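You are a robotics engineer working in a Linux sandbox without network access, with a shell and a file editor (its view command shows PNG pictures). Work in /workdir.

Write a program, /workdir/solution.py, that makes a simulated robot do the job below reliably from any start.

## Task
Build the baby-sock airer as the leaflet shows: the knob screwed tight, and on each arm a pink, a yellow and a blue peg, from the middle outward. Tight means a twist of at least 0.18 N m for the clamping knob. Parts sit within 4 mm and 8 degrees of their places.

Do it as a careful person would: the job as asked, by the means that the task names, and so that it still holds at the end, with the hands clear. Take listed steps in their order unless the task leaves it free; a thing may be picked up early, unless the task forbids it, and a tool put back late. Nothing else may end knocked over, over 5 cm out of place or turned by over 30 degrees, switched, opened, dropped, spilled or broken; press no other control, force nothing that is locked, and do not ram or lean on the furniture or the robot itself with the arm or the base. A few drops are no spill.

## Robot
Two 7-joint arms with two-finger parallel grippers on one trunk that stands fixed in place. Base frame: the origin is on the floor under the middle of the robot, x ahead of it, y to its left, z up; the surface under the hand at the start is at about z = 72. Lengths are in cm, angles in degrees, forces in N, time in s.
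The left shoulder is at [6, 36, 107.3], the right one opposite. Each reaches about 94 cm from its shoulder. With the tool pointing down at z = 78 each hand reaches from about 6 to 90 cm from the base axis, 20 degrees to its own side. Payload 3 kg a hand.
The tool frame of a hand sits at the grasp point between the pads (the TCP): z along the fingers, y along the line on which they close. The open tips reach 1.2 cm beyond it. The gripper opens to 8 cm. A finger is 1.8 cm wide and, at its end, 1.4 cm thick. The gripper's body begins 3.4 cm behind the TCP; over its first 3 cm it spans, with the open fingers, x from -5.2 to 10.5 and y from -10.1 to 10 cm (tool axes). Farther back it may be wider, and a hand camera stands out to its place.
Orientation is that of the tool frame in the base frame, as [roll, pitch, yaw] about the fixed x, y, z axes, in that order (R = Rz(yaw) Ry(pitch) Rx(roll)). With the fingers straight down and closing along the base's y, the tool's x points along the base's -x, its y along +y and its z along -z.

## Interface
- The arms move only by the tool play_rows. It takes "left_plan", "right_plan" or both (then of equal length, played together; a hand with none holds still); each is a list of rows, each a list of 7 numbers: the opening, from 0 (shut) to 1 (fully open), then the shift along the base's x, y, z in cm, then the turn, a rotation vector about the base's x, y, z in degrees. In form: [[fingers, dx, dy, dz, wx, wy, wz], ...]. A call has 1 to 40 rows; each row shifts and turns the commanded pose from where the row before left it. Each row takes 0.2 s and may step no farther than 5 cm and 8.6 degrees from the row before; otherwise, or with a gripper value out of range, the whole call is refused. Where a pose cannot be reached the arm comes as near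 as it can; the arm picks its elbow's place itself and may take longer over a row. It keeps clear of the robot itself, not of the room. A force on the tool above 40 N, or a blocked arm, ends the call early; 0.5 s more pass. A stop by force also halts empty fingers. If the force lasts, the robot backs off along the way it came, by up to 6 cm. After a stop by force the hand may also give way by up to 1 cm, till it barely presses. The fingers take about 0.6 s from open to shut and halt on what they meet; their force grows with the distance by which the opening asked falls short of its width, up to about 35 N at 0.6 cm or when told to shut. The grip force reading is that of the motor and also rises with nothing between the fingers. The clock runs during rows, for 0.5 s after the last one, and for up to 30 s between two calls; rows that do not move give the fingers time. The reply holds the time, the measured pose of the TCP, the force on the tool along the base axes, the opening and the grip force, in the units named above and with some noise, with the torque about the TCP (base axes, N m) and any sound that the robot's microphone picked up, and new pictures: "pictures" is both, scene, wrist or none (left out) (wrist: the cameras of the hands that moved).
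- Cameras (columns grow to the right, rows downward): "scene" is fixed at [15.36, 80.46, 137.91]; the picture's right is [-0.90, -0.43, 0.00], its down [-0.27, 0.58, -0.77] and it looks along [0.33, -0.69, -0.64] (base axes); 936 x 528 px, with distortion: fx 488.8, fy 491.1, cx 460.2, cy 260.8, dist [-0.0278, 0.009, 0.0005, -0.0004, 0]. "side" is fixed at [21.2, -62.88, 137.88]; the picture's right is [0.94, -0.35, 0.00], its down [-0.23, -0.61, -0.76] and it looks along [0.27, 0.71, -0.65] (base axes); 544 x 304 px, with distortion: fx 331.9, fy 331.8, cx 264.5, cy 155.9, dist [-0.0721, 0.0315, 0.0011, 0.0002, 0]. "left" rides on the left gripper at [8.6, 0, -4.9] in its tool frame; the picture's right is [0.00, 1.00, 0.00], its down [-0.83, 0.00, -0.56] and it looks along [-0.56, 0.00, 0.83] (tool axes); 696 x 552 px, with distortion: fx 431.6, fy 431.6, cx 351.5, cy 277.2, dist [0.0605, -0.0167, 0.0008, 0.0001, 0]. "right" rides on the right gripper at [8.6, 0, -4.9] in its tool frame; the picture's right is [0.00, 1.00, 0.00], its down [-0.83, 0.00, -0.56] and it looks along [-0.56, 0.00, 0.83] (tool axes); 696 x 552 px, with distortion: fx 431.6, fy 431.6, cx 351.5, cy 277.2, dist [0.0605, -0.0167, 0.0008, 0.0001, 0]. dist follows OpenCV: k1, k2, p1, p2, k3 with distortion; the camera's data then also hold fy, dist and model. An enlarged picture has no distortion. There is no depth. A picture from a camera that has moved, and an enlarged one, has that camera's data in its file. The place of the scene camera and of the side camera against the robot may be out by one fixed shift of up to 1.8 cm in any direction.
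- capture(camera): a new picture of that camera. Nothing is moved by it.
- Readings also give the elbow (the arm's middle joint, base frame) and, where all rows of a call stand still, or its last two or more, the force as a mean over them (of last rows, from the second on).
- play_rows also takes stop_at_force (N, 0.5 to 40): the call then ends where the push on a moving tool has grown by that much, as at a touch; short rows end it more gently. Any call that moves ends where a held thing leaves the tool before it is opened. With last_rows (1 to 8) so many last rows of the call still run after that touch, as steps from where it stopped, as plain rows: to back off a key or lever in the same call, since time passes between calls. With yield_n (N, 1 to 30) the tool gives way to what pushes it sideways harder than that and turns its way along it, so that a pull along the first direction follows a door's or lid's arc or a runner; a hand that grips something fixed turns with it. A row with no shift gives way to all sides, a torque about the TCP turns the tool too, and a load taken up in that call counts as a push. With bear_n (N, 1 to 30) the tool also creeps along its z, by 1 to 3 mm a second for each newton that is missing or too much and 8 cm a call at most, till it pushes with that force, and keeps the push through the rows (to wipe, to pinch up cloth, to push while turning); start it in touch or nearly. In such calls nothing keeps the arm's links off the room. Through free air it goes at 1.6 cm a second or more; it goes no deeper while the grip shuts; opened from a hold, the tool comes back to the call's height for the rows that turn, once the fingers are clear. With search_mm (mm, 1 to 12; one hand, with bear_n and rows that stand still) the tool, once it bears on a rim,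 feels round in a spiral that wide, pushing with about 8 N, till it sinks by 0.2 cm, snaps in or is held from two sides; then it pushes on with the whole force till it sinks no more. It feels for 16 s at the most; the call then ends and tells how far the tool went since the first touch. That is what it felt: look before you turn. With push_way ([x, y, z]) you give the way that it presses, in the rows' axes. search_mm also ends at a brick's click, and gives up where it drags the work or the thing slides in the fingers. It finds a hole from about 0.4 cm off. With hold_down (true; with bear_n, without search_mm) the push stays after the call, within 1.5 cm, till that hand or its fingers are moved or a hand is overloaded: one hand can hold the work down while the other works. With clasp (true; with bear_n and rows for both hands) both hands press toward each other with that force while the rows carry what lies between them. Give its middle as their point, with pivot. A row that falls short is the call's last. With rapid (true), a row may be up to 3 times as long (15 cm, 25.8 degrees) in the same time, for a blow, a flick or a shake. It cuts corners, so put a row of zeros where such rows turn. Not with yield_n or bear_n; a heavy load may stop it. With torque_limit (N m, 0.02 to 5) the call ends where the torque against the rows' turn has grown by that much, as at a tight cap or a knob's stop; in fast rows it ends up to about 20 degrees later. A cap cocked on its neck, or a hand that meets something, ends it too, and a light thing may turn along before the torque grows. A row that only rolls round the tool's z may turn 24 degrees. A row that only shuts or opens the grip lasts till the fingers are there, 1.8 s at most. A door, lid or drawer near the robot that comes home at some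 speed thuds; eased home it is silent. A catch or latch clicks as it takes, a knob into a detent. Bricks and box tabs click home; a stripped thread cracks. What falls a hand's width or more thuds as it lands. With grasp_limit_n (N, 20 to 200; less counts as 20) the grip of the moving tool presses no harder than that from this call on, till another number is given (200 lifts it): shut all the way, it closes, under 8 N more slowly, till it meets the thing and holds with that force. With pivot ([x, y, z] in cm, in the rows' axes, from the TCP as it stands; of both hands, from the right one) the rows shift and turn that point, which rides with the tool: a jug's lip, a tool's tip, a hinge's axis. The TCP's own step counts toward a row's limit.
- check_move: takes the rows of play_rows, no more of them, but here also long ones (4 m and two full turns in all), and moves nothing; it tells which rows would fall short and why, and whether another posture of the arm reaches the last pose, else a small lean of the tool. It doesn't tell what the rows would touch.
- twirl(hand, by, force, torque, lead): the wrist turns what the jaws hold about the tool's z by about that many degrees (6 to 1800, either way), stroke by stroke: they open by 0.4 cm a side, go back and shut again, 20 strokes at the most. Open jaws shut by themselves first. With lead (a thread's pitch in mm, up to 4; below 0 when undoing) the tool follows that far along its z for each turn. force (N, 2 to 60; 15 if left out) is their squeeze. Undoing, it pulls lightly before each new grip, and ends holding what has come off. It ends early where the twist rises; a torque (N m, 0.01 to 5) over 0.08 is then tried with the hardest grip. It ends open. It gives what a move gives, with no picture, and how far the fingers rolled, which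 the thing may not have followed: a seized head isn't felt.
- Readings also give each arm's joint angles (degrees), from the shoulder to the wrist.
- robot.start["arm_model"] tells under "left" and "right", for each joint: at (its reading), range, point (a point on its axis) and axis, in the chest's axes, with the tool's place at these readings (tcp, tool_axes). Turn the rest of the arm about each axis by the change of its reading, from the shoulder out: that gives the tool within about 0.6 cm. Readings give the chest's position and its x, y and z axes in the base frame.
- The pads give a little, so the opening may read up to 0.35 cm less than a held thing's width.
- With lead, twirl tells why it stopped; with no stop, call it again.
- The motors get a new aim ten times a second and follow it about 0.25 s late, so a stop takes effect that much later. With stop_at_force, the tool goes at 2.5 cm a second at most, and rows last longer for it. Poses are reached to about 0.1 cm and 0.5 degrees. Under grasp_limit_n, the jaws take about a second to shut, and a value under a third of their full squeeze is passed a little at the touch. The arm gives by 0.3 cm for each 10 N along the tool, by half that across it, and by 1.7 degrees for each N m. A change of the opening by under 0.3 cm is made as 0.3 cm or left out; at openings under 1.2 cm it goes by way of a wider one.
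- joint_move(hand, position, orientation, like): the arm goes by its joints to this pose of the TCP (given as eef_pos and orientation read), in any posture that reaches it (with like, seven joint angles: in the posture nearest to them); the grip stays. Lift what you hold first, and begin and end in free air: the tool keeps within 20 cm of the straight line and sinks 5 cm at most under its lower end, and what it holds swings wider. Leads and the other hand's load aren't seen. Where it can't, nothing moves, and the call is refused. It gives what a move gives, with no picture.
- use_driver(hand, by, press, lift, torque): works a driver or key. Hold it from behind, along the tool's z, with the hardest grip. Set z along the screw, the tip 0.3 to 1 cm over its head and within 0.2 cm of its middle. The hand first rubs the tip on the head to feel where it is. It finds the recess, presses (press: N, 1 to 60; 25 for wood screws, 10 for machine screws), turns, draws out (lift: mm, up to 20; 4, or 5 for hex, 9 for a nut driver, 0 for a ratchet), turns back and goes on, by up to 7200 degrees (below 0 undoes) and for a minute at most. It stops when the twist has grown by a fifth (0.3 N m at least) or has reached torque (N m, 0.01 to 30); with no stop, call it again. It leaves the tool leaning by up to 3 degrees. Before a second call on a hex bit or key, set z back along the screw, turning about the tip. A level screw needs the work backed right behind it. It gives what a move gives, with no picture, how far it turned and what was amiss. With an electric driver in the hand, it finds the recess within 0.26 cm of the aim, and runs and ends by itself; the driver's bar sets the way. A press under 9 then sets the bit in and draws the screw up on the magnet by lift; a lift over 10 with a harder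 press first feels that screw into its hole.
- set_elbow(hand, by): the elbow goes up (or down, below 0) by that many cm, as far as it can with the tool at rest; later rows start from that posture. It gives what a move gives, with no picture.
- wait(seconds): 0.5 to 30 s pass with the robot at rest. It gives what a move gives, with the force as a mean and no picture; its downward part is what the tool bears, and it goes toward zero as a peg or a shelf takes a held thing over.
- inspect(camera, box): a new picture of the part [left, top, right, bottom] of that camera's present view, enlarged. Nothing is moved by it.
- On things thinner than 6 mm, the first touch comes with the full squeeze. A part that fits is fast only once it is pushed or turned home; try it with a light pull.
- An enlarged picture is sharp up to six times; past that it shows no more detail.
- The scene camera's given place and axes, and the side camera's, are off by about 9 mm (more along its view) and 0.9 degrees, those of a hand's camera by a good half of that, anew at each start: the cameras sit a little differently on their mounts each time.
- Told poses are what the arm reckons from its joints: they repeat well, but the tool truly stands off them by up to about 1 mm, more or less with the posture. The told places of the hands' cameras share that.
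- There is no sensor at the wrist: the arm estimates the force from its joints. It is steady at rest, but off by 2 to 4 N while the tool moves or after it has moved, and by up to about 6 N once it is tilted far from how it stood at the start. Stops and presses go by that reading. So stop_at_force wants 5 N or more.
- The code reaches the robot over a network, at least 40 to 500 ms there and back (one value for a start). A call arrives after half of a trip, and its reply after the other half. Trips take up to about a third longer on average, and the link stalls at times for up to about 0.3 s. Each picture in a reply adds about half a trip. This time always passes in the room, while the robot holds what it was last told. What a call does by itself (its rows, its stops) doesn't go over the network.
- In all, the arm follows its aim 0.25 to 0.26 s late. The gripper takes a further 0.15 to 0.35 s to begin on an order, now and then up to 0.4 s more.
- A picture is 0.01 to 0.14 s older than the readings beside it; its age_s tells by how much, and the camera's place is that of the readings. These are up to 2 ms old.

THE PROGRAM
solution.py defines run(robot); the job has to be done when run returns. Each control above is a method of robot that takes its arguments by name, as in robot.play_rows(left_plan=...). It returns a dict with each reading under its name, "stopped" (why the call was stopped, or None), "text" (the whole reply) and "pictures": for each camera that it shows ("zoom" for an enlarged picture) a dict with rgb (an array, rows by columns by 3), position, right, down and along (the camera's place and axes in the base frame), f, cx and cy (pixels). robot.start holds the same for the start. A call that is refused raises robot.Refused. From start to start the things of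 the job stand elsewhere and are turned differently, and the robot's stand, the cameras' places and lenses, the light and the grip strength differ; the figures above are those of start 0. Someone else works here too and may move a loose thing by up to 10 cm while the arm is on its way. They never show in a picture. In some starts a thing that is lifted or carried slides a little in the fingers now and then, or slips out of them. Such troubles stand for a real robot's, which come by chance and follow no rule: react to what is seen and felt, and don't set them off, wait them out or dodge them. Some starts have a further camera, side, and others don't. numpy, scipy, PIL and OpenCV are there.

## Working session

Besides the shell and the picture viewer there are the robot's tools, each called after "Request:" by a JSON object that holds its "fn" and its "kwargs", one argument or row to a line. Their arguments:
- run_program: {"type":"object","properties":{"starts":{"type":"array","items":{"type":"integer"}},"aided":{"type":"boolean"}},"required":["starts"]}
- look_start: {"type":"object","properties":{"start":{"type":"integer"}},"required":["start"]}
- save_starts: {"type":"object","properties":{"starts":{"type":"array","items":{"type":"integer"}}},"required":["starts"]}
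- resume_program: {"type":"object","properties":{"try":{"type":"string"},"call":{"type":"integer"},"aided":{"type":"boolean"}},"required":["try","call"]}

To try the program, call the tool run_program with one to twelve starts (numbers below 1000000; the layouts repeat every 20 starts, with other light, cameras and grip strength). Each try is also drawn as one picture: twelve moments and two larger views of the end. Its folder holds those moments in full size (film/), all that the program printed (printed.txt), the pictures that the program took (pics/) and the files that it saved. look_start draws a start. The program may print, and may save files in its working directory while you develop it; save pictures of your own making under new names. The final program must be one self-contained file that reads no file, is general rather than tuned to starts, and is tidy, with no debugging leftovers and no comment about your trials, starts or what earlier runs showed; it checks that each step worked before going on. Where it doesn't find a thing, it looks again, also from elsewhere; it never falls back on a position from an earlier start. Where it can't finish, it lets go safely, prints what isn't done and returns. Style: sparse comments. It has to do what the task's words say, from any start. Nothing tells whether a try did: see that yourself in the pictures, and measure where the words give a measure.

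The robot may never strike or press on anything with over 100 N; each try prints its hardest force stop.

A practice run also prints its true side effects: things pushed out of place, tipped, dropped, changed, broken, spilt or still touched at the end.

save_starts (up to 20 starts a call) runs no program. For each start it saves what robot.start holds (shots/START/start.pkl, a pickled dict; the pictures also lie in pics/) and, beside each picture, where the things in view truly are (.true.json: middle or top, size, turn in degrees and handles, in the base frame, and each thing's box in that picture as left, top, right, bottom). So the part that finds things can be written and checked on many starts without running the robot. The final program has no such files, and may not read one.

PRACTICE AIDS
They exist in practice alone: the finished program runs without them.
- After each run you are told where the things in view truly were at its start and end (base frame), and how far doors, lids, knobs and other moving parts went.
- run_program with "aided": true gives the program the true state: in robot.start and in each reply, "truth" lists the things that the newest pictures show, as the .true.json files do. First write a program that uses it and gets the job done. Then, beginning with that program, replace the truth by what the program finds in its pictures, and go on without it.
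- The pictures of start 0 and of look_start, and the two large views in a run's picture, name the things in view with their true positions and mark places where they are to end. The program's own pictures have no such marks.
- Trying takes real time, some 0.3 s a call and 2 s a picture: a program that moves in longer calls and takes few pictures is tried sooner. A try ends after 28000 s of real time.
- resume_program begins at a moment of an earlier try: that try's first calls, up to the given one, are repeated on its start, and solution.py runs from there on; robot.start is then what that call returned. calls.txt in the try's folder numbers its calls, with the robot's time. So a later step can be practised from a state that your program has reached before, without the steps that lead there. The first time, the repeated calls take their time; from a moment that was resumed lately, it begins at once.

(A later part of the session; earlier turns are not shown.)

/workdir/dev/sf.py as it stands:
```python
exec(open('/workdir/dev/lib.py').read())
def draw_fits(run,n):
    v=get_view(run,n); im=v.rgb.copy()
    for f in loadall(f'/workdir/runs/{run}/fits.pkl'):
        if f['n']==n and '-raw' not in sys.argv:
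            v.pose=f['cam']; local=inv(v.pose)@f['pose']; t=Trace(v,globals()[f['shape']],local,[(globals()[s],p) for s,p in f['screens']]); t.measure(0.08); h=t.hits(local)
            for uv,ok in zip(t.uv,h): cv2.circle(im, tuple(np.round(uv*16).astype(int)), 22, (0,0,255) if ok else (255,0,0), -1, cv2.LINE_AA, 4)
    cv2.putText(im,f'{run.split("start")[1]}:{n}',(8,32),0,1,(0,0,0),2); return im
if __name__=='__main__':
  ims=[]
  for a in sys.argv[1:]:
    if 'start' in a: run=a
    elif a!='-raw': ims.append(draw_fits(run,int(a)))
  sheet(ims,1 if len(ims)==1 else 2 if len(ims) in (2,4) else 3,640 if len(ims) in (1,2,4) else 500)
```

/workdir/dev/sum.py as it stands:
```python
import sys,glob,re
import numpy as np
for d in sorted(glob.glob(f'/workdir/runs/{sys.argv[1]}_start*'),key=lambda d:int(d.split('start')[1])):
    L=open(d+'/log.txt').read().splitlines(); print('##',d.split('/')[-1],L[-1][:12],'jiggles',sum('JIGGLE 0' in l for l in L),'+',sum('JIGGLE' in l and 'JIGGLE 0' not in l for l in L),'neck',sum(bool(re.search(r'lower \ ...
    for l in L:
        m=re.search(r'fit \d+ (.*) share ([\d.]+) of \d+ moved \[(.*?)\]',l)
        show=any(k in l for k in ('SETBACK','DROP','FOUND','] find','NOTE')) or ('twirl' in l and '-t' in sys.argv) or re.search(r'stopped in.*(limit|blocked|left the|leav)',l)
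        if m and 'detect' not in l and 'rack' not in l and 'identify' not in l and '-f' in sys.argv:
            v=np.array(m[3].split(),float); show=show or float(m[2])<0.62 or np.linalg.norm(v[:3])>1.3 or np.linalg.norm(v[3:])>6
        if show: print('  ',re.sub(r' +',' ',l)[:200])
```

Request:
{"fn": "run_program", "kwargs": {
  "starts": [21,23,25,26,27,28,32,35,36,37,38,42]
}}

```text
start 21: the program ran to its end; ended at 951 s after 400 calls; force stops 0; side effects: none; picture: runs/031_start21/film.png
truly, at the start (base frame, cm): weighted airer foot middle [49.7, 7.1, 74.3], turned 63.0 degrees; drip dish middle [52.5, 42.9, 73.4], turned -91.0 degrees; square mast middle [38.4, 31.1, 80.8], turned -91.0 degrees; square hub middle [38.7, 45.6, 73.6], turned 112.0 degrees; airer arm middle [54.6, -18.2, 74.4], turned -4.0 degrees; pink hanging peg middle [37.1, -24.1, 76.4], turned -94.0 degrees; yellow hanging peg middle [42.9, -20.5, 76.4], turned -94.0 degrees; blue hanging peg middle [37.6, -16.1, 76.4], turned -94.0 degrees; airer arm middle [54.2, -24.2, 74.4], turned -4.0 degrees; pink hanging peg middle [36.3, -36.1, 76.4], turned -94.0 degrees; yellow hanging peg middle [42.1, -32.5, 76.4], turned -94.0 degrees; blue hanging peg middle [36.8, -28.1, 76.4], turned -94.0 degrees; airer arm middle [53.9, -30.2, 74.4], turned -4.0 degrees; pink hanging peg middle [42.6, -24.5, 76.4], turned -94.0 degrees; yellow hanging peg middle [37.3, -20.1, 76.4], turned -94.0 degrees; blue hanging peg middle [43.1, -16.5, 76.4], turned -94.0 degrees
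truly, at the end (base frame, cm): weighted airer foot middle [49.6, 7.0, 74.3], turned 59.0 degrees; drip dish middle [49.6, 7.1, 74.5], turned -122.0 degrees; square mast middle [49.5, 7.0, 81.9], turned -121.0 degrees; square hub middle [49.5, 7.1, 86.8], turned 58.0 degrees; airer arm middle [56.0, 3.1, 87.4], turned -32.0 degrees; pink hanging peg middle [52.6, 11.7, 86.6], turned -124.0 degrees; yellow hanging peg middle [44.8, -0.6, 86.6], turned -122.0 degrees; blue hanging peg middle [56.4, 17.4, 86.6], turned -125.0 degrees; airer arm middle [45.6, 0.6, 87.4], turned -122.0 degrees; pink hanging peg middle [54.3, 4.1, 86.6], turned -32.0 degrees; yellow hanging peg middle [41.8, 11.6, 86.6], turned -30.0 degrees; blue hanging peg middle [43.0, -3.5, 86.7], turned -122.0 degrees; airer arm middle [43.0, 10.8, 87.4], turned 151.0 degrees; pink hanging peg middle [46.6, 2.3, 86.6], turned -121.0 degrees; yellow hanging peg middle [57.2, 2.3, 86.6], turned -32.0 degrees; blue hanging peg middle [38.8, 13.2, 86.6], turned -29.0 degrees
real time 2068

start 23: the program ran to its end; ended at 621 s after 205 calls; force stops 0; side effects: none; picture: runs/031_start23/film.png
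truly, at the start (base frame, cm): weighted airer foot middle [50.2, 8.2, 74.3], turned 162.0 degrees; drip dish middle [51.4, 44.0, 73.4], turned -89.0 degrees; square mast middle [37.8, 31.7, 80.8], turned -89.0 degrees; square hub middle [36.2, 47.0, 73.6], turned 104.0 degrees; airer arm middle [51.4, -12.0, 74.4], turned 1.0 degrees; pink hanging peg middle [34.4, -19.2, 76.4], turned -89.0 degrees; yellow hanging peg middle [39.9, -15.1, 76.4], turned -89.0 degrees; blue hanging peg middle [34.3, -11.2, 76.4], turned -89.0 degrees; airer arm middle [51.5, -18.0, 74.4], turned 1.0 degrees; pink hanging peg middle [34.5, -31.2, 76.4], turned -89.0 degrees; yellow hanging peg middle [40.1, -27.1, 76.4], turned -89.0 degrees; blue hanging peg middle [34.4, -23.2, 76.4], turned -89.0 degrees; airer arm middle [51.6, -24.0, 74.4], turned 1.0 degrees; pink hanging peg middle [40.0, -19.1, 76.4], turned -89.0 degrees; yellow hanging peg middle [34.3, -15.2, 76.4], turned -89.0 degrees; blue hanging peg middle [39.9, -11.1, 76.4], turned -89.0 degrees
truly, at the end (base frame, cm): weighted airer foot middle [50.1, 8.1, 74.3], turned 160.0 degrees; drip dish middle [50.0, 8.2, 74.5], turned -154.0 degrees; square mast middle [50.1, 8.2, 81.9], turned -110.0 degrees; square hub middle [50.1, 8.2, 86.8], turned 70.0 degrees; airer arm middle [47.5, 1.0, 87.4], turned -110.0 degrees; pink hanging peg middle [48.2, 2.9, 86.6], turned -110.0 degrees; yellow hanging peg middle [39.9, -15.1, 76.4], turned -89.0 degrees; blue hanging peg middle [34.3, -11.2, 76.4], turned -89.0 degrees; airer arm middle [52.6, 15.3, 87.4], turned 70.0 degrees; pink hanging peg middle [55.3, 6.1, 86.6], turned -23.0 degrees; yellow hanging peg middle [40.1, -27.1, 76.4], turned -89.0 degrees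; blue hanging peg middle [34.4, -23.2, 76.4], turned -89.0 degrees; airer arm middle [57.1, 5.4, 87.4], turned -21.0 degrees; pink hanging peg middle [44.5, -6.9, 75.5], turned -91.0 degrees; yellow hanging peg middle [34.3, -15.2, 76.4], turned -89.0 degrees; blue hanging peg middle [39.9, -11.1, 76.4], turned -89.0 degrees
Not finished: no hand can take the pink peg to its place. Still to be fitted: 1 x pink peg, 4 x yellow peg, 4 x blue peg.
real time 1638

start 25: the program ran to its end; ended at 983 s after 381 calls; force stops 0; side effects: none; picture: runs/031_start25/film.png
truly, at the start (base frame, cm): weighted airer foot middle [49.2, 8.3, 74.3], turned 83.0 degrees; drip dish middle [51.9, 46.5, 73.4], turned -93.0 degrees; square mast middle [37.3, 35.3, 80.8], turned -93.0 degrees; square hub middle [38.9, 52.7, 73.6], turned 166.0 degrees; airer arm middle [52.0, -11.0, 74.4], turned 4.0 degrees; pink hanging peg middle [35.4, -19.1, 76.4], turned -86.0 degrees; yellow hanging peg middle [40.7, -14.8, 76.4], turned -86.0 degrees; blue hanging peg middle [34.9, -11.1, 76.4], turned -86.0 degrees; airer arm middle [52.4, -17.0, 74.4], turned 4.0 degrees; pink hanging peg middle [36.2, -31.1, 76.4], turned -86.0 degrees; yellow hanging peg middle [41.5, -26.7, 76.4], turned -86.0 degrees; blue hanging peg middle [35.7, -23.1, 76.4], turned -86.0 degrees; airer arm middle [52.9, -22.9, 74.4], turned 4.0 degrees; pink hanging peg middle [41.0, -18.7, 76.4], turned -86.0 degrees; yellow hanging peg middle [35.1, -15.1, 76.4], turned -86.0 degrees; blue hanging peg middle [40.4, -10.8, 76.4], turned -86.0 degrees
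truly, at the end (base frame, cm): weighted airer foot middle [49.3, 8.2, 74.3], turned 80.0 degrees; drip dish middle [49.3, 8.2, 74.5], turned -149.0 degrees; square mast middle [49.2, 8.2, 81.9], turned -101.0 degrees; square hub middle [49.2, 8.2, 86.8], turned 79.0 degrees; airer arm middle [50.8, 15.6, 87.4], turned 78.0 degrees; pink hanging peg middle [50.4, 13.6, 86.6], turned -102.0 degrees; yellow hanging peg middle [51.0, 17.0, 86.6], turned -102.0 degrees; blue hanging peg middle [46.7, -4.0, 86.7], turned -101.0 degrees; airer arm middle [47.7, 0.8, 87.4], turned -101.0 degrees; pink hanging peg middle [54.7, 7.0, 86.6], turned -11.0 degrees; yellow hanging peg middle [40.4, 10.0, 86.6], turned -11.0 degrees; blue hanging peg middle [61.3, 5.6, 86.6], turned -12.0 degrees; airer arm middle [56.6, 6.6, 87.4], turned -12.0 degrees; pink hanging peg middle [48.1, 2.7, 86.6], turned -102.0 degrees; yellow hanging peg middle [47.4, -0.6, 86.6], turned -101.0 degrees; blue hanging peg middle [51.7, 20.3, 86.6], turned -102.0 degrees
real time 2086

start 26: the program ran to its end; ended at 932 s after 427 calls; force stops 0; side effects: none; picture: runs/031_start26/film.png
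truly, at the start (base frame, cm): weighted airer foot middle [52.5, -0.6, 74.3], turned -157.0 degrees; drip dish middle [56.9, 43.7, 73.4], turned -90.0 degrees; square mast middle [43.0, 31.7, 80.8], turned -90.0 degrees; square hub middle [43.3, 42.8, 73.6], turned 81.0 degrees; airer arm middle [60.9, -17.9, 74.4], turned -4.0 degrees; pink hanging peg middle [43.2, -23.6, 76.4], turned -94.0 degrees; yellow hanging peg middle [49.1, -20.0, 76.4], turned -94.0 degrees; blue hanging peg middle [43.9, -15.6, 76.4], turned -94.0 degrees; airer arm middle [60.4, -23.9, 74.4], turned -4.0 degrees; pink hanging peg middle [42.3, -35.5, 76.4], turned -94.0 degrees; yellow hanging peg middle [48.2, -32.0, 76.4], turned -94.0 degrees; blue hanging peg middle [42.9, -27.6, 76.4], turned -94.0 degrees; airer arm middle [60.0, -29.9, 74.4], turned -4.0 degrees; pink hanging peg middle [48.8, -24.0, 76.4], turned -94.0 degrees; yellow hanging peg middle [43.6, -19.6, 76.4], turned -94.0 degrees; blue hanging peg middle [49.5, -16.0, 76.4], turned -94.0 degrees
truly, at the end (base frame, cm): weighted airer foot middle [52.3, -0.8, 74.3], turned -162.0 degrees; drip dish middle [52.3, -0.8, 74.5], turned -162.0 degrees; square mast middle [52.3, -0.8, 81.9], turned -162.0 degrees; square hub middle [52.2, -0.8, 86.8], turned 18.0 degrees; airer arm middle [54.5, -8.0, 87.4], turned -73.0 degrees; pink hanging peg middle [53.9, -6.1, 86.6], turned -73.0 degrees; yellow hanging peg middle [49.4, 7.7, 86.6], turned -72.0 degrees; blue hanging peg middle [64.0, 3.2, 86.6], turned -161.0 degrees; airer arm middle [59.4, 1.6, 87.4], turned 19.0 degrees; pink hanging peg middle [57.5, 0.9, 86.6], turned 18.0 degrees; yellow hanging peg middle [43.7, -3.7, 86.7], turned 19.0 degrees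; blue hanging peg middle [48.3, 10.9, 86.6], turned -72.0 degrees; airer arm middle [49.8, 6.4, 87.4], turned 108.0 degrees; pink hanging peg middle [50.5, 4.5, 86.6], turned -72.0 degrees; yellow hanging peg middle [60.8, 2.0, 86.6], turned -162.0 degrees; blue hanging peg middle [40.4, -4.8, 86.7], turned 18.0 degrees
real time 2073

start 27: the program ran to its end; ended at 374 s after 150 calls; force stops 0; side effects: none; picture: runs/031_start27/film.png
truly, at the start (base frame, cm): weighted airer foot middle [47.7, 11.4, 74.3], turned 52.0 degrees; drip dish middle [52.1, 43.5, 73.4], turned -91.0 degrees; square mast middle [38.0, 31.8, 80.8], turned -91.0 degrees; square hub middle [37.3, 39.2, 73.6], turned -129.0 degrees; airer arm middle [54.8, -12.0, 74.4], turned -1.0 degrees; pink hanging peg middle [37.5, -18.8, 76.4], turned -91.0 degrees; yellow hanging peg middle [43.2, -14.8, 76.4], turned -91.0 degrees; blue hanging peg middle [37.6, -10.8, 76.4], turned -91.0 degrees; airer arm middle [54.7, -18.0, 74.4], turned -1.0 degrees; pink hanging peg middle [37.4, -30.8, 76.4], turned -91.0 degrees; yellow hanging peg middle [43.0, -26.8, 76.4], turned -91.0 degrees; blue hanging peg middle [37.5, -22.8, 76.4], turned -91.0 degrees; airer arm middle [54.6, -24.0, 74.4], turned -1.0 degrees; pink hanging peg middle [43.1, -18.8, 76.4], turned -91.0 degrees; yellow hanging peg middle [37.6, -14.8, 76.4], turned -91.0 degrees; blue hanging peg middle [43.2, -10.8, 76.4], turned -91.0 degrees
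truly, at the end (base frame, cm): weighted airer foot middle [47.7, 11.4, 74.3], turned 52.0 degrees; drip dish middle [47.6, 11.5, 74.5], turned -130.0 degrees; square mast middle [47.8, 11.3, 82.0], turned -128.0 degrees; square hub middle [47.9, 11.3, 86.8], turned -128.0 degrees; airer arm middle [43.3, 5.3, 87.3], turned -128.0 degrees; pink hanging peg middle [37.5, -18.8, 76.4], turned -91.0 degrees; yellow hanging peg middle [43.2, -14.8, 76.4], turned -91.0 degrees; blue hanging peg middle [37.6, -10.8, 76.4], turned -91.0 degrees; airer arm middle [53.6, -10.0, 73.8], turned -16.0 degrees; pink hanging peg middle [37.4, -30.8, 76.4], turned -91.0 degrees; yellow hanging peg middle [43.0, -26.8, 76.4], turned -91.0 degrees; blue hanging peg middle [37.5, -22.8, 76.4], turned -91.0 degrees; airer arm middle [53.9, 6.6, 86.9], turned -38.0 degrees; pink hanging peg middle [43.1, -18.8, 76.4], turned -91.0 degrees; yellow hanging peg middle [37.6, -14.8, 76.4], turned -91.0 degrees; blue hanging peg middle [43.2, -10.8, 76.4], turned -91.0 degrees
Not finished: no hand can take the arm to its place. Still to be fitted: 1 x arm, 1 x knob, 4 x pink peg, 4 x yellow peg, 4 x blue peg.
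real time 835

start 28: the program ran to its end; ended at 931 s after 369 calls; force stops 0; side effects: none; picture: runs/031_start28/film.png
truly, at the start (base frame, cm): weighted airer foot middle [40.8, 6.8, 74.3], turned -45.0 degrees; drip dish middle [46.4, 38.9, 73.4], turned -87.0 degrees; square mast middle [33.1, 26.2, 80.8], turned -87.0 degrees; square hub middle [32.4, 41.0, 73.6], turned 43.0 degrees; airer arm middle [49.4, -17.5, 74.4], turned 0.0 degrees; pink hanging peg middle [32.2, -24.5, 76.4], turned -90.0 degrees; yellow hanging peg middle [37.8, -20.5, 76.4], turned -90.0 degrees; blue hanging peg middle [32.2, -16.5, 76.4], turned -90.0 degrees; airer arm middle [49.4, -23.5, 74.4], turned 0.0 degrees; pink hanging peg middle [32.2, -36.5, 76.4], turned -90.0 degrees; yellow hanging peg middle [37.8, -32.5, 76.4], turned -90.0 degrees; blue hanging peg middle [32.2, -28.5, 76.4], turned -90.0 degrees; airer arm middle [49.4, -29.5, 74.4], turned 0.0 degrees; pink hanging peg middle [37.8, -24.5, 76.4], turned -90.0 degrees; yellow hanging peg middle [32.2, -20.5, 76.4], turned -90.0 degrees; blue hanging peg middle [37.8, -16.5, 76.4], turned -90.0 degrees
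truly, at the end (base frame, cm): weighted airer foot middle [40.8, 6.8, 74.3], turned -45.0 degrees; drip dish middle [40.7, 6.7, 74.5], turned -117.0 degrees; square mast middle [40.8, 6.9, 81.9], turned -135.0 degrees; square hub middle [40.8, 6.8, 86.8], turned -46.0 degrees; airer arm middle [35.4, 1.6, 87.4], turned -136.0 degrees; pink hanging peg middle [44.8, 2.9, 86.6], turned -46.0 degrees; yellow hanging peg middle [47.5, 12.9, 86.6], turned -139.0 degrees; blue hanging peg middle [32.0, -1.8, 86.6], turned -136.0 degrees; airer arm middle [46.1, 1.4, 87.4], turned -45.0 degrees; pink hanging peg middle [37.0, 10.9, 86.6], turned -45.0 degrees; yellow hanging peg middle [34.6, 13.3, 86.6], turned -46.0 degrees; blue hanging peg middle [50.0, 15.1, 86.6], turned 41.0 degrees; airer arm middle [46.4, 11.9, 87.4], turned 41.0 degrees; pink hanging peg middle [36.8, 3.0, 86.6], turned -136.0 degrees; yellow hanging peg middle [34.4, 0.6, 86.6], turned -136.0 degrees; blue hanging peg middle [32.3, 15.7, 86.6], turned -46.0 degrees
real time 1996

start 32: the program ran to its end; ended at 927 s after 369 calls; force stops 0; side effects: none; picture: runs/031_start32/film.png
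truly, at the start (base frame, cm): weighted airer foot middle [52.0, 13.2, 74.3], turned -154.0 degrees; drip dish middle [52.0, 44.4, 73.4], turned -90.0 degrees; square mast middle [38.0, 32.5, 80.8], turned -90.0 degrees; square hub middle [37.0, 48.1, 73.6], turned -125.0 degrees; airer arm middle [52.5, -10.2, 74.4], turned 8.0 degrees; pink hanging peg middle [36.5, -19.5, 76.4], turned -82.0 degrees; yellow hanging peg middle [41.5, -14.7, 76.4], turned -82.0 degrees; blue hanging peg middle [35.4, -11.5, 76.4], turned -82.0 degrees; airer arm middle [53.3, -16.2, 74.4], turned 8.0 degrees; pink hanging peg middle [38.1, -31.3, 76.4], turned -82.0 degrees; yellow hanging peg middle [43.1, -26.6, 76.4], turned -82.0 degrees; blue hanging peg middle [37.0, -23.4, 76.4], turned -82.0 degrees; airer arm middle [54.1, -22.1, 74.4], turned 8.0 degrees; pink hanging peg middle [42.0, -18.7, 76.4], turned -82.0 degrees; yellow hanging peg middle [35.9, -15.5, 76.4], turned -82.0 degrees; blue hanging peg middle [41.0, -10.8, 76.4], turned -82.0 degrees
truly, at the end (base frame, cm): weighted airer foot middle [51.7, 13.0, 74.3], turned -160.0 degrees; drip dish middle [51.8, 13.0, 74.5], turned -115.0 degrees; square mast middle [51.7, 13.0, 81.9], turned -70.0 degrees; square hub middle [51.7, 13.0, 86.8], turned -160.0 degrees; airer arm middle [58.7, 15.6, 87.4], turned 20.0 degrees; pink hanging peg middle [49.7, 18.3, 86.6], turned -70.0 degrees; yellow hanging peg middle [54.8, 4.6, 86.6], turned -70.0 degrees; blue hanging peg middle [40.1, 8.7, 86.6], turned 19.0 degrees; airer arm middle [54.3, 6.0, 87.4], turned -69.0 degrees; pink hanging peg middle [56.9, 14.9, 86.6], turned 20.0 degrees; yellow hanging peg middle [60.1, 16.1, 86.6], turned 21.0 degrees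; blue hanging peg middle [63.2, 17.3, 86.6], turned 20.0 degrees; airer arm middle [49.0, 20.1, 87.4], turned 110.0 degrees; pink hanging peg middle [53.6, 7.8, 86.6], turned -69.0 degrees; yellow hanging peg middle [48.5, 21.4, 86.6], turned -71.0 degrees; blue hanging peg middle [56.0, 1.5, 86.7], turned -69.0 degrees
real time 2040

start 35: the program ran to its end; ended at 341 s after 149 calls; force stops 0; side effects: none; picture: runs/031_start35/film.png
truly, at the start (base frame, cm): weighted airer foot middle [51.9, 12.5, 74.3], turned 105.0 degrees; drip dish middle [56.3, 44.9, 73.4], turned -86.0 degrees; square mast middle [43.3, 31.9, 80.8], turned -86.0 degrees; square hub middle [42.3, 44.4, 73.6], turned -86.0 degrees; airer arm middle [59.8, -13.0, 74.4], turned -6.0 degrees; pink hanging peg middle [42.0, -18.2, 76.4], turned -96.0 degrees; yellow hanging peg middle [48.0, -14.8, 76.4], turned -96.0 degrees; blue hanging peg middle [42.9, -10.2, 76.4], turned -96.0 degrees; airer arm middle [59.2, -19.0, 74.4], turned -6.0 degrees; pink hanging peg middle [40.8, -30.1, 76.4], turned -96.0 degrees; yellow hanging peg middle [46.8, -26.7, 76.4], turned -96.0 degrees; blue hanging peg middle [41.6, -22.1, 76.4], turned -96.0 degrees; airer arm middle [58.6, -24.9, 74.4], turned -6.0 degrees; pink hanging peg middle [47.6, -18.8, 76.4], turned -96.0 degrees; yellow hanging peg middle [42.5, -14.2, 76.4], turned -96.0 degrees; blue hanging peg middle [48.5, -10.8, 76.4], turned -96.0 degrees
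truly, at the end (base frame, cm): weighted airer foot middle [51.9, 12.5, 74.3], turned 105.0 degrees; drip dish middle [52.0, 12.4, 74.5], turned -117.0 degrees; square mast middle [51.9, 12.5, 81.9], turned -75.0 degrees; square hub middle [51.9, 12.5, 86.8], turned -165.0 degrees; airer arm middle [59.2, 14.4, 87.3], turned 15.0 degrees; pink hanging peg middle [42.0, -18.2, 76.4], turned -96.0 degrees; airer arm middle [53.8, 5.2, 87.3], turned -75.0 degrees; pink hanging peg middle [40.8, -30.1, 76.4], turned -96.0 degrees; yellow hanging peg middle [46.8, -26.7, 76.4], turned -96.0 degrees; blue hanging peg middle [41.6, -22.1, 76.4], turned -96.0 degrees; airer arm middle [44.6, 10.7, 87.2], turned -165.0 degrees; yellow hanging peg middle [42.5, -14.2, 76.4], turned -96.0 degrees; blue hanging peg middle [48.5, -10.8, 76.4], turned -96.0 degrees; airer arm middle [50.0, 19.9, 87.2], turned 105.0 degrees; pink hanging peg middle [46.3, -30.7, 76.4], turned -96.0 degrees; yellow hanging peg middle [41.2, -26.1, 76.4], turned -96.0 degrees
Not finished: no hand can take the knob to its place. Still to be fitted: 1 x knob, 4 x pink peg, 4 x yellow peg, 4 x blue peg.
real time 870

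start 36: the program ran to its end; ended at 975 s after 386 calls; force stops 0; side effects: none; picture: runs/031_start36/film.png
truly, at the start (base frame, cm): weighted airer foot middle [49.0, 14.6, 74.3], turned 116.0 degrees; drip dish middle [52.2, 46.2, 73.4], turned -91.0 degrees; square mast middle [38.1, 34.4, 80.8], turned -91.0 degrees; square hub middle [37.9, 42.9, 73.6], turned -4.0 degrees; airer arm middle [51.9, -11.7, 74.4], turned -1.0 degrees; pink hanging peg middle [34.6, -18.4, 76.4], turned -91.0 degrees; yellow hanging peg middle [40.3, -14.5, 76.4], turned -91.0 degrees; blue hanging peg middle [34.8, -10.4, 76.4], turned -91.0 degrees; airer arm middle [51.8, -17.7, 74.4], turned -1.0 degrees; pink hanging peg middle [34.5, -30.4, 76.4], turned -91.0 degrees; yellow hanging peg middle [40.1, -26.5, 76.4], turned -91.0 degrees; blue hanging peg middle [34.6, -22.4, 76.4], turned -91.0 degrees; airer arm middle [51.7, -23.7, 74.4], turned -1.0 degrees; pink hanging peg middle [40.2, -18.5, 76.4], turned -91.0 degrees; yellow hanging peg middle [34.7, -14.4, 76.4], turned -91.0 degrees; blue hanging peg middle [40.4, -10.5, 76.4], turned -91.0 degrees
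truly, at the end (base frame, cm): weighted airer foot middle [49.0, 14.5, 74.3], turned 114.0 degrees; drip dish middle [49.0, 14.4, 74.5], turned -112.0 degrees; square mast middle [48.9, 14.5, 81.9], turned -156.0 degrees; square hub middle [48.9, 14.5, 86.8], turned 24.0 degrees; airer arm middle [55.8, 17.5, 87.4], turned 24.0 degrees; pink hanging peg middle [46.8, 19.7, 86.6], turned -68.0 degrees; yellow hanging peg middle [45.5, 22.8, 86.6], turned -67.0 degrees; blue hanging peg middle [53.9, 3.2, 86.6], turned -66.0 degrees; airer arm middle [46.0, 21.5, 87.4], turned 112.0 degrees; pink hanging peg middle [54.0, 16.7, 86.6], turned 24.0 degrees; yellow hanging peg middle [40.7, 10.9, 86.6], turned 24.0 degrees; blue hanging peg middle [60.3, 19.5, 86.6], turned 23.0 degrees; airer arm middle [52.0, 7.6, 87.4], turned -66.0 degrees; pink hanging peg middle [51.2, 9.4, 86.6], turned -66.0 degrees; yellow hanging peg middle [52.6, 6.3, 86.6], turned -66.0 degrees; blue hanging peg middle [44.2, 25.9, 86.6], turned -68.0 degrees
real time 2118

start 37: the program ran to its end; ended at 1078 s after 392 calls; force stops 0; side effects: none; picture: runs/031_start37/film.png
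truly, at the start (base frame, cm): weighted airer foot middle [48.8, 6.8, 74.3], turned 67.0 degrees; drip dish middle [53.0, 45.0, 73.4], turned -90.0 degrees; square mast middle [39.1, 33.0, 80.8], turned -90.0 degrees; square hub middle [37.7, 49.5, 73.6], turned -66.0 degrees; airer arm middle [53.4, -13.0, 74.4], turned 1.0 degrees; pink hanging peg middle [36.4, -20.4, 76.4], turned -89.0 degrees; yellow hanging peg middle [41.9, -16.3, 76.4], turned -89.0 degrees; blue hanging peg middle [36.2, -12.4, 76.4], turned -89.0 degrees; airer arm middle [53.5, -19.0, 74.4], turned 1.0 degrees; pink hanging peg middle [36.7, -32.4, 76.4], turned -89.0 degrees; yellow hanging peg middle [42.2, -28.3, 76.4], turned -89.0 degrees; blue hanging peg middle [36.5, -24.4, 76.4], turned -89.0 degrees; airer arm middle [53.7, -25.0, 74.4], turned 1.0 degrees; pink hanging peg middle [42.0, -20.3, 76.4], turned -89.0 degrees; yellow hanging peg middle [36.3, -16.4, 76.4], turned -89.0 degrees; blue hanging peg middle [41.8, -12.3, 76.4], turned -89.0 degrees
truly, at the end (base frame, cm): weighted airer foot middle [48.8, 6.8, 74.3], turned 64.0 degrees; drip dish middle [48.8, 6.7, 74.5], turned -165.0 degrees; square mast middle [48.8, 6.8, 81.9], turned -116.0 degrees; square hub middle [48.8, 6.8, 86.8], turned -117.0 degrees; airer arm middle [52.4, 13.4, 87.4], turned 61.0 degrees; pink hanging peg middle [51.4, 11.7, 86.6], turned -119.0 degrees; yellow hanging peg middle [40.7, 10.7, 86.6], turned -25.0 degrees; blue hanging peg middle [43.1, -4.3, 86.6], turned -117.0 degrees; airer arm middle [45.3, 0.0, 87.4], turned -117.0 degrees; pink hanging peg middle [53.7, 4.2, 86.6], turned -28.0 degrees; yellow hanging peg middle [56.8, 2.7, 86.6], turned -27.0 degrees;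 blue hanging peg middle [54.7, 17.6, 86.6], turned -119.0 degrees; airer arm middle [55.5, 3.3, 87.4], turned -27.0 degrees; pink hanging peg middle [46.2, 1.8, 86.6], turned -116.0 degrees; yellow hanging peg middle [53.0, 14.7, 86.6], turned -119.0 degrees; blue hanging peg middle [59.8, 1.1, 86.6], turned -27.0 degrees
real time 2202

start 38: the program ran to its end; ended at 390 s after 146 calls; force stops 0; side effects: none; picture: runs/031_start38/film.png
truly, at the start (base frame, cm): weighted airer foot middle [55.4, 25.8, 74.3], turned -34.0 degrees; drip dish middle [57.0, 55.1, 73.4], turned -92.0 degrees; square mast middle [42.8, 43.5, 80.8], turned -92.0 degrees; square hub middle [42.8, 59.3, 73.6], turned -3.0 degrees; airer arm middle [58.8, -0.1, 74.4], turned 4.0 degrees; pink hanging peg middle [42.1, -8.2, 76.4], turned -86.0 degrees; yellow hanging peg middle [47.5, -3.8, 76.4], turned -86.0 degrees; blue hanging peg middle [41.6, -0.2, 76.4], turned -86.0 degrees; airer arm middle [59.2, -6.1, 74.4], turned 4.0 degrees; pink hanging peg middle [42.9, -20.2, 76.4], turned -86.0 degrees; yellow hanging peg middle [48.2, -15.8, 76.4], turned -86.0 degrees; blue hanging peg middle [42.4, -12.2, 76.4], turned -86.0 degrees; airer arm middle [59.6, -12.1, 74.4], turned 4.0 degrees; pink hanging peg middle [47.7, -7.8, 76.4], turned -86.0 degrees; yellow hanging peg middle [41.9, -4.2, 76.4], turned -86.0 degrees; blue hanging peg middle [47.2, 0.2, 76.4], turned -86.0 degrees
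truly, at the end (base frame, cm): weighted airer foot middle [55.4, 25.8, 74.3], turned -34.0 degrees; drip dish middle [55.4, 25.8, 74.5], turned -126.0 degrees; square mast middle [55.3, 25.8, 81.9], turned -124.0 degrees; square hub middle [55.3, 25.7, 86.8], turned -34.0 degrees; airer arm middle [61.6, 21.5, 87.3], turned -34.0 degrees; pink hanging peg middle [42.1, -8.2, 76.4], turned -86.0 degrees; yellow hanging peg middle [47.5, -3.8, 76.4], turned -86.0 degrees; blue hanging peg middle [41.6, -0.2, 76.4], turned -86.0 degrees; airer arm middle [59.6, 32.0, 87.2], turned 56.0 degrees; pink hanging peg middle [42.9, -20.2, 76.4], turned -86.0 degrees; yellow hanging peg middle [48.2, -15.8, 76.4], turned -86.0 degrees; blue hanging peg middle [42.4, -12.2, 76.4], turned -86.0 degrees; airer arm middle [51.1, 19.5, 87.3], turned -124.0 degrees; pink hanging peg middle [47.7, -7.8, 76.4], turned -86.0 degrees; yellow hanging peg middle [41.9, -4.2, 76.4], turned -86.0 degrees; blue hanging peg middle [47.2, 0.2, 76.4], turned -86.0 degrees
Not finished: no hand can take the knob to its place. Still to be fitted: 1 x knob, 4 x pink peg, 4 x yellow peg, 4 x blue peg.
real time 984

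start 42: the program ran to its end; ended at 378 s after 155 calls; force stops 0; side effects: none; picture: runs/031_start42/film.png
truly, at the start (base frame, cm): weighted airer foot middle [45.8, -2.9, 74.3], turned 129.0 degrees; drip dish middle [46.3, 36.5, 73.4], turned -84.0 degrees; square mast middle [33.7, 23.1, 80.8], turned -84.0 degrees; square hub middle [32.3, 35.5, 73.6], turned -84.0 degrees; airer arm middle [49.5, -22.9, 74.4], turned -2.0 degrees; pink hanging peg middle [32.1, -29.3, 76.4], turned -92.0 degrees; yellow hanging peg middle [37.8, -25.5, 76.4], turned -92.0 degrees; blue hanging peg middle [32.4, -21.3, 76.4], turned -92.0 degrees; airer arm middle [49.3, -28.9, 74.4], turned -2.0 degrees; pink hanging peg middle [31.6, -41.3, 76.4], turned -92.0 degrees; yellow hanging peg middle [37.4, -37.5, 76.4], turned -92.0 degrees; blue hanging peg middle [31.9, -33.3, 76.4], turned -92.0 degrees; airer arm middle [49.0, -34.9, 74.4], turned -2.0 degrees; pink hanging peg middle [37.7, -29.5, 76.4], turned -92.0 degrees; yellow hanging peg middle [32.2, -25.3, 76.4], turned -92.0 degrees; blue hanging peg middle [38.0, -21.5, 76.4], turned -92.0 degrees
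truly, at the end (base frame, cm): weighted airer foot middle [45.8, -2.9, 74.3], turned 129.0 degrees; drip dish middle [45.7, -2.9, 74.5], turned -136.0 degrees; square mast middle [45.7, -2.9, 81.9], turned -51.0 degrees; square hub middle [45.7, -2.9, 86.8], turned -142.0 degrees; airer arm middle [50.4, -8.8, 87.3], turned -52.0 degrees; pink hanging peg middle [32.1, -29.3, 76.4], turned -92.0 degrees; yellow hanging peg middle [37.8, -25.5, 76.4], turned -92.0 degrees; blue hanging peg middle [32.4, -21.3, 76.4], turned -92.0 degrees; airer arm middle [51.7, 1.8, 87.3], turned 38.0 degrees; pink hanging peg middle [31.6, -41.3, 76.4], turned -92.0 degrees; yellow hanging peg middle [37.4, -37.5, 76.4], turned -92.0 degrees; blue hanging peg middle [31.9, -33.3, 76.4], turned -92.0 degrees; airer arm middle [41.1, 3.1, 87.2], turned 128.0 degrees; pink hanging peg middle [37.7, -29.5, 76.4], turned -92.0 degrees; yellow hanging peg middle [32.2, -25.3, 76.4], turned -92.0 degrees; blue hanging peg middle [38.0, -21.5, 76.4], turned -92.0 degrees
Not finished: no hand can take the knob to its place. Still to be fitted: 1 x knob, 4 x pink peg, 4 x yellow peg, 4 x blue peg.
real time 855
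```

```bash
cd /workdir; python3 dev/sum.py 031 | grep -v -e 'DROP' -e 'left the fingers' -e '] find' -e 'NOTE airer' -e doubtful | cut -c1-130
```

```text
## 031_start21 [400 951]    jiggles 7 + 3 neck 7
   [51 100] SETBACK the arm is not where it was
   [57 138] FOUND arm [ 52.28 -21.52 73.95] tilt 18 yaw -7
   [157 469] NOTE inject pink peg -4.7 [ 37.04 -24.15 79.23]
   [167 491] FOUND pink peg [ 37.09 -24.09 76.36] tilt 0 yaw 86
   [188 537] NOTE inject pink peg -3.5 [ 41.94 -36.6 80.49]
   [197 550] FOUND pink peg [ 42.01 -36.46 76.33] tilt 0 yaw 87
   [251 657] NOTE inject yellow peg -5.5 [ 42.1 -32.54 78.47]
   [260 671] FOUND yellow peg [ 42.26 -32.49 76.43] tilt 0 yaw 86
   [341 824] NOTE inject blue peg -2.5 [ 43.24 -16.54 81.38]
   [350 838] FOUND blue peg [ 43.23 -16.52 76.33] tilt 0 yaw 88
## 031_start23 [205 621]    jiggles 3 + 1 neck 8
   [161 462] NOTE inject pink peg 0.3 [44.45 -6.86 97.94]
   [171 482] FOUND pink peg [44.58 -6.88 75.53] tilt 0 yaw 89
   [203 585] NOTE Not finished: no hand can take the pink peg to its place
## 031_start25 [381 983]    jiggles 7 + 3 neck 8
   [52 120] NOTE inject arm 0 [ 51.9 -11.02 76.7 ]
   [62 168] FOUND arm [ 51.92 -10.87 74.41] tilt 1 yaw 4
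   [160 503] NOTE inject pink peg -5 [ 35.32 -19.17 78.87]
   [170 525] FOUND pink peg [ 35.38 -19.07 76.39] tilt 0 yaw 94
   [261 710] NOTE inject yellow peg -3 [ 40.68 -14.66 80.98]
   [270 724] FOUND yellow peg [ 40.66 -14.68 76.44] tilt 0 yaw 94
   [353 921] NOTE inject blue peg -4.2 [ 41.2 -22.61 79.76]
   [362 936] FOUND blue peg [ 41.27 -22.68 76.43] tilt 0 yaw 94
## 031_start26 [427 932]    jiggles 8 + 1 neck 18
   [122 232] NOTE inject knob 0.2 [59.08 23.5 90.91]
   [131 245] FOUND knob [59.12 23.42 73.02] tilt 1 yaw 30
   [144 265] NOTE caught knob
   [152 274] NOTE caught knob
   [160 284] NOTE caught knob
   [169 295] NOTE caught knob
   [170 296] SETBACK the knob does not go in
   [180 315] FOUND knob [59.15 23.71 73.02] tilt 0 yaw 63
   [252 605] NOTE inject pink peg -4.9 [ 42.3 -35.54 79.07]
   [261 617] FOUND pink peg [ 42.27 -35.5 76.36] tilt 0 yaw 86
   [279 654] NOTE inject yellow peg -4.7 [ 49.07 -20.04 79.19]
   [291 671] FOUND yellow peg [ 49.04 -20.06 76.31] tilt 0 yaw 87
   [355 794] NOTE inject blue peg -3.8 [ 42.9 -27.53 80.25]
   [364 806] FOUND blue peg [ 42.83 -27.59 76.36] tilt 0 yaw 86
## 031_start27 [150 374]    jiggles 0 + 0 neck 3
   [15 43] . play_ l 3 [52.19 43.46 76.51] F [ 1.4 -0.3 -1.5] w 4.45 q [ 3 25 -9 141 16 14 -51] stopped in row 3 (left hand): the 
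   [21 53] FOUND dish [52.14 43.51 73.36] tilt 0 yaw 0
   [51 107] NOTE inject hub 0 [37.2 39.28 75.9 ]
   [60 122] FOUND hub [37.27 39.23 73.55] tilt 0 yaw 51
   [94 183] SETBACK the arm is not where it was
   [101 228] FOUND arm [ 53.58 -10.15 73.79] tilt 52 yaw -17
   [123 274] NOTE inject arm 0 [ 54.49 -30.1 76.79]
   [132 316] FOUND arm [ 54.48 -30.04 74.37] tilt 0 yaw -1
   [148 347] NOTE Not finished: no hand can take the arm to its place
## 031_start28 [369 931]    jiggles 9 + 3 neck 9
   [15 42] NOTE inject dish 0 [46.27 38.88 75.66]
   [27 62] FOUND dish [46.3 38.94 73.37] tilt 0 yaw 120
   [90 172] NOTE inject arm 0 [ 49.26 -29.47 76.65]
   [99 214] FOUND arm [ 49.32 -29.39 74.37] tilt 0 yaw 0
   [236 644] NOTE inject yellow peg -4.8 [ 37.86 -20.45 79.12]
   [245 658] FOUND yellow peg [ 37.85 -20.42 76.39] tilt 0 yaw 90
## 031_start32 [369 927]    jiggles 7 + 5 neck 9
   [107 196] NOTE inject arm 0 [ 54.11 -22.09 76.74]
   [116 238] FOUND arm [ 53.9 -22.12 74.38] tilt 0 yaw 11
   [140 286] NOTE inject knob 0.3 [54.54 24.74 92.55]
   [149 300] FOUND knob [54.6 24.69 73.01] tilt 1 yaw 63
   [279 727] NOTE inject yellow peg -4.6 [ 35.81 -15.52 79.28]
   [288 743] FOUND yellow peg [ 35.83 -15.46 76.36] tilt 0 yaw 97
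## 031_start35 [149 341]    jiggles 0 + 0 neck 4
   [70 136] SETBACK the arm is not where it was
   [76 176] FOUND arm [ 56.78 -27.84 73.81] tilt 16 yaw -5
   [138 292] NOTE inject knob 0.5 [55.11 19.42 92.86]
   [147 305] FOUND knob [58.89 25.27 73.63] tilt 107 yaw -15
   [147 305] NOTE Not finished: no hand can take the knob to its place
## 031_start36 [386 975]    jiggles 9 + 6 neck 14
   [44 96] NOTE inject hub 0.2 [40.58 35.75 92.34]
   [53 111] FOUND hub [41.53 34.9 74.77] tilt 27 yaw -2
   [141 266] NOTE inject knob 0.4 [53.39 26.34 92.54]
   [150 279] FOUND knob [53.56 26.14 72.99] tilt 1 yaw 5
   [196 520] NOTE inject pink peg -5 [ 34.57 -18.37 82.43]
   [206 543] FOUND pink peg [ 34.67 -18.39 76.47] tilt 0 yaw 88
## 031_start37 [392 1078]   jiggles 5 + 5 neck 9
   [16 57] NOTE inject dish 0.2 [52.04 36.52 81.73]
   [25 72] FOUND dish [51.89 36.53 74.63] tilt 11 yaw 0
   [69 157] NOTE inject arm 0 [ 53.35 -13.06 76.68]
   [79 206] FOUND arm [ 53.4 -13.08 74.38] tilt 1 yaw 1
   [138 322] NOTE inject arm 0 [ 53.6 -18.98 76.71]
   [147 365] FOUND arm [ 53.65 -18.98 74.44] tilt 0 yaw 1
   [359 996] NOTE inject blue peg -4 [ 36.74 -24.49 80.01]
   [371 1021] FOUND blue peg [ 36.84 -24.25 76.47] tilt 2 yaw 93
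## 031_start38 [146 390]    jiggles 0 + 0 neck 4
   [70 161] SETBACK the arm is not where it was
   [77 208] FOUND arm [ 57. -10.18 74.1 ] tilt 18 yaw 3
   [135 336] NOTE inject knob 0.15 [60.05 39.67 92.24]
   [144 353] FOUND knob [57.48 43.97 73.52] tilt 179 yaw -61
   [144 353] NOTE Not finished: no hand can take the knob to its place
## 031_start42 [155 378]    jiggles 0 + 0 neck 4
   [27 77] NOTE inject mast 0 [33.65 23.08 84.55]
   [36 106] FOUND mast [33.67 23.11 80.87] tilt 0 yaw 6
   [144 325] NOTE inject knob 0.6 [47.54 5.06 93.08]
   [153 341] FOUND knob [45.16 7.57 73.6 ] tilt 108 yaw -173
   [153 341] NOTE Not finished: no hand can take the knob to its place
```

```bash
cd /workdir && cp -r src src_031; for d in runs/0{11,12,27,29,30,31}_start*; do grep -E "is not where it was|FOUND" $d/log.txt | grep -A1 "not where" | grep FOUND | sed "s|^|$(basename $d) |" | cut -c1-90; done; python3 dev/sf.py 031_start27 $(grep "identify arm" runs/031_start27/log.txt | head -3 | awk '{print $4}')
```

```text
011_start6 [64 150] FOUND arm [ 58.1  -26.83  73.93] tilt 18 yaw -4
012_start21 [44 82] FOUND hub [42.9  42.11 73.57] tilt 1 yaw 20
012_start37 [72 198] FOUND arm [ 52.83 -13.05  74.36] tilt 2 yaw -21
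027_start23 [44 87] FOUND hub [37.37 41.3  73.55] tilt 0 yaw 14
027_start28 [22 45] FOUND dish [44.45 36.67 73.38] tilt 0 yaw 0
027_start52 [22 46] FOUND dish [46.78 40.62 73.27] tilt 0 yaw 0
029_start45 [108 244] FOUND arm [ 52.26 -19.36  74.4 ] tilt 1 yaw -7
029_start55 [73 168] FOUND arm [ 56.31 -28.32  73.86] tilt 17 yaw -6
030_start38 [22 70] FOUND dish [54.74 51.96 73.45] tilt 0 yaw 0
030_start42 [128 320] FOUND arm [ 46.6  -39.59  73.89] tilt 18 yaw -2
031_start21 [57 138] FOUND arm [ 52.28 -21.52  73.95] tilt 18 yaw -7
031_start27 [101 228] FOUND arm [ 53.58 -10.15  73.79] tilt 52 yaw -17
031_start35 [76 176] FOUND arm [ 56.78 -27.84  73.81] tilt 16 yaw -5
031_start38 [77 208] FOUND arm [ 57.   -10.18  74.1 ] tilt 18 yaw 3
```

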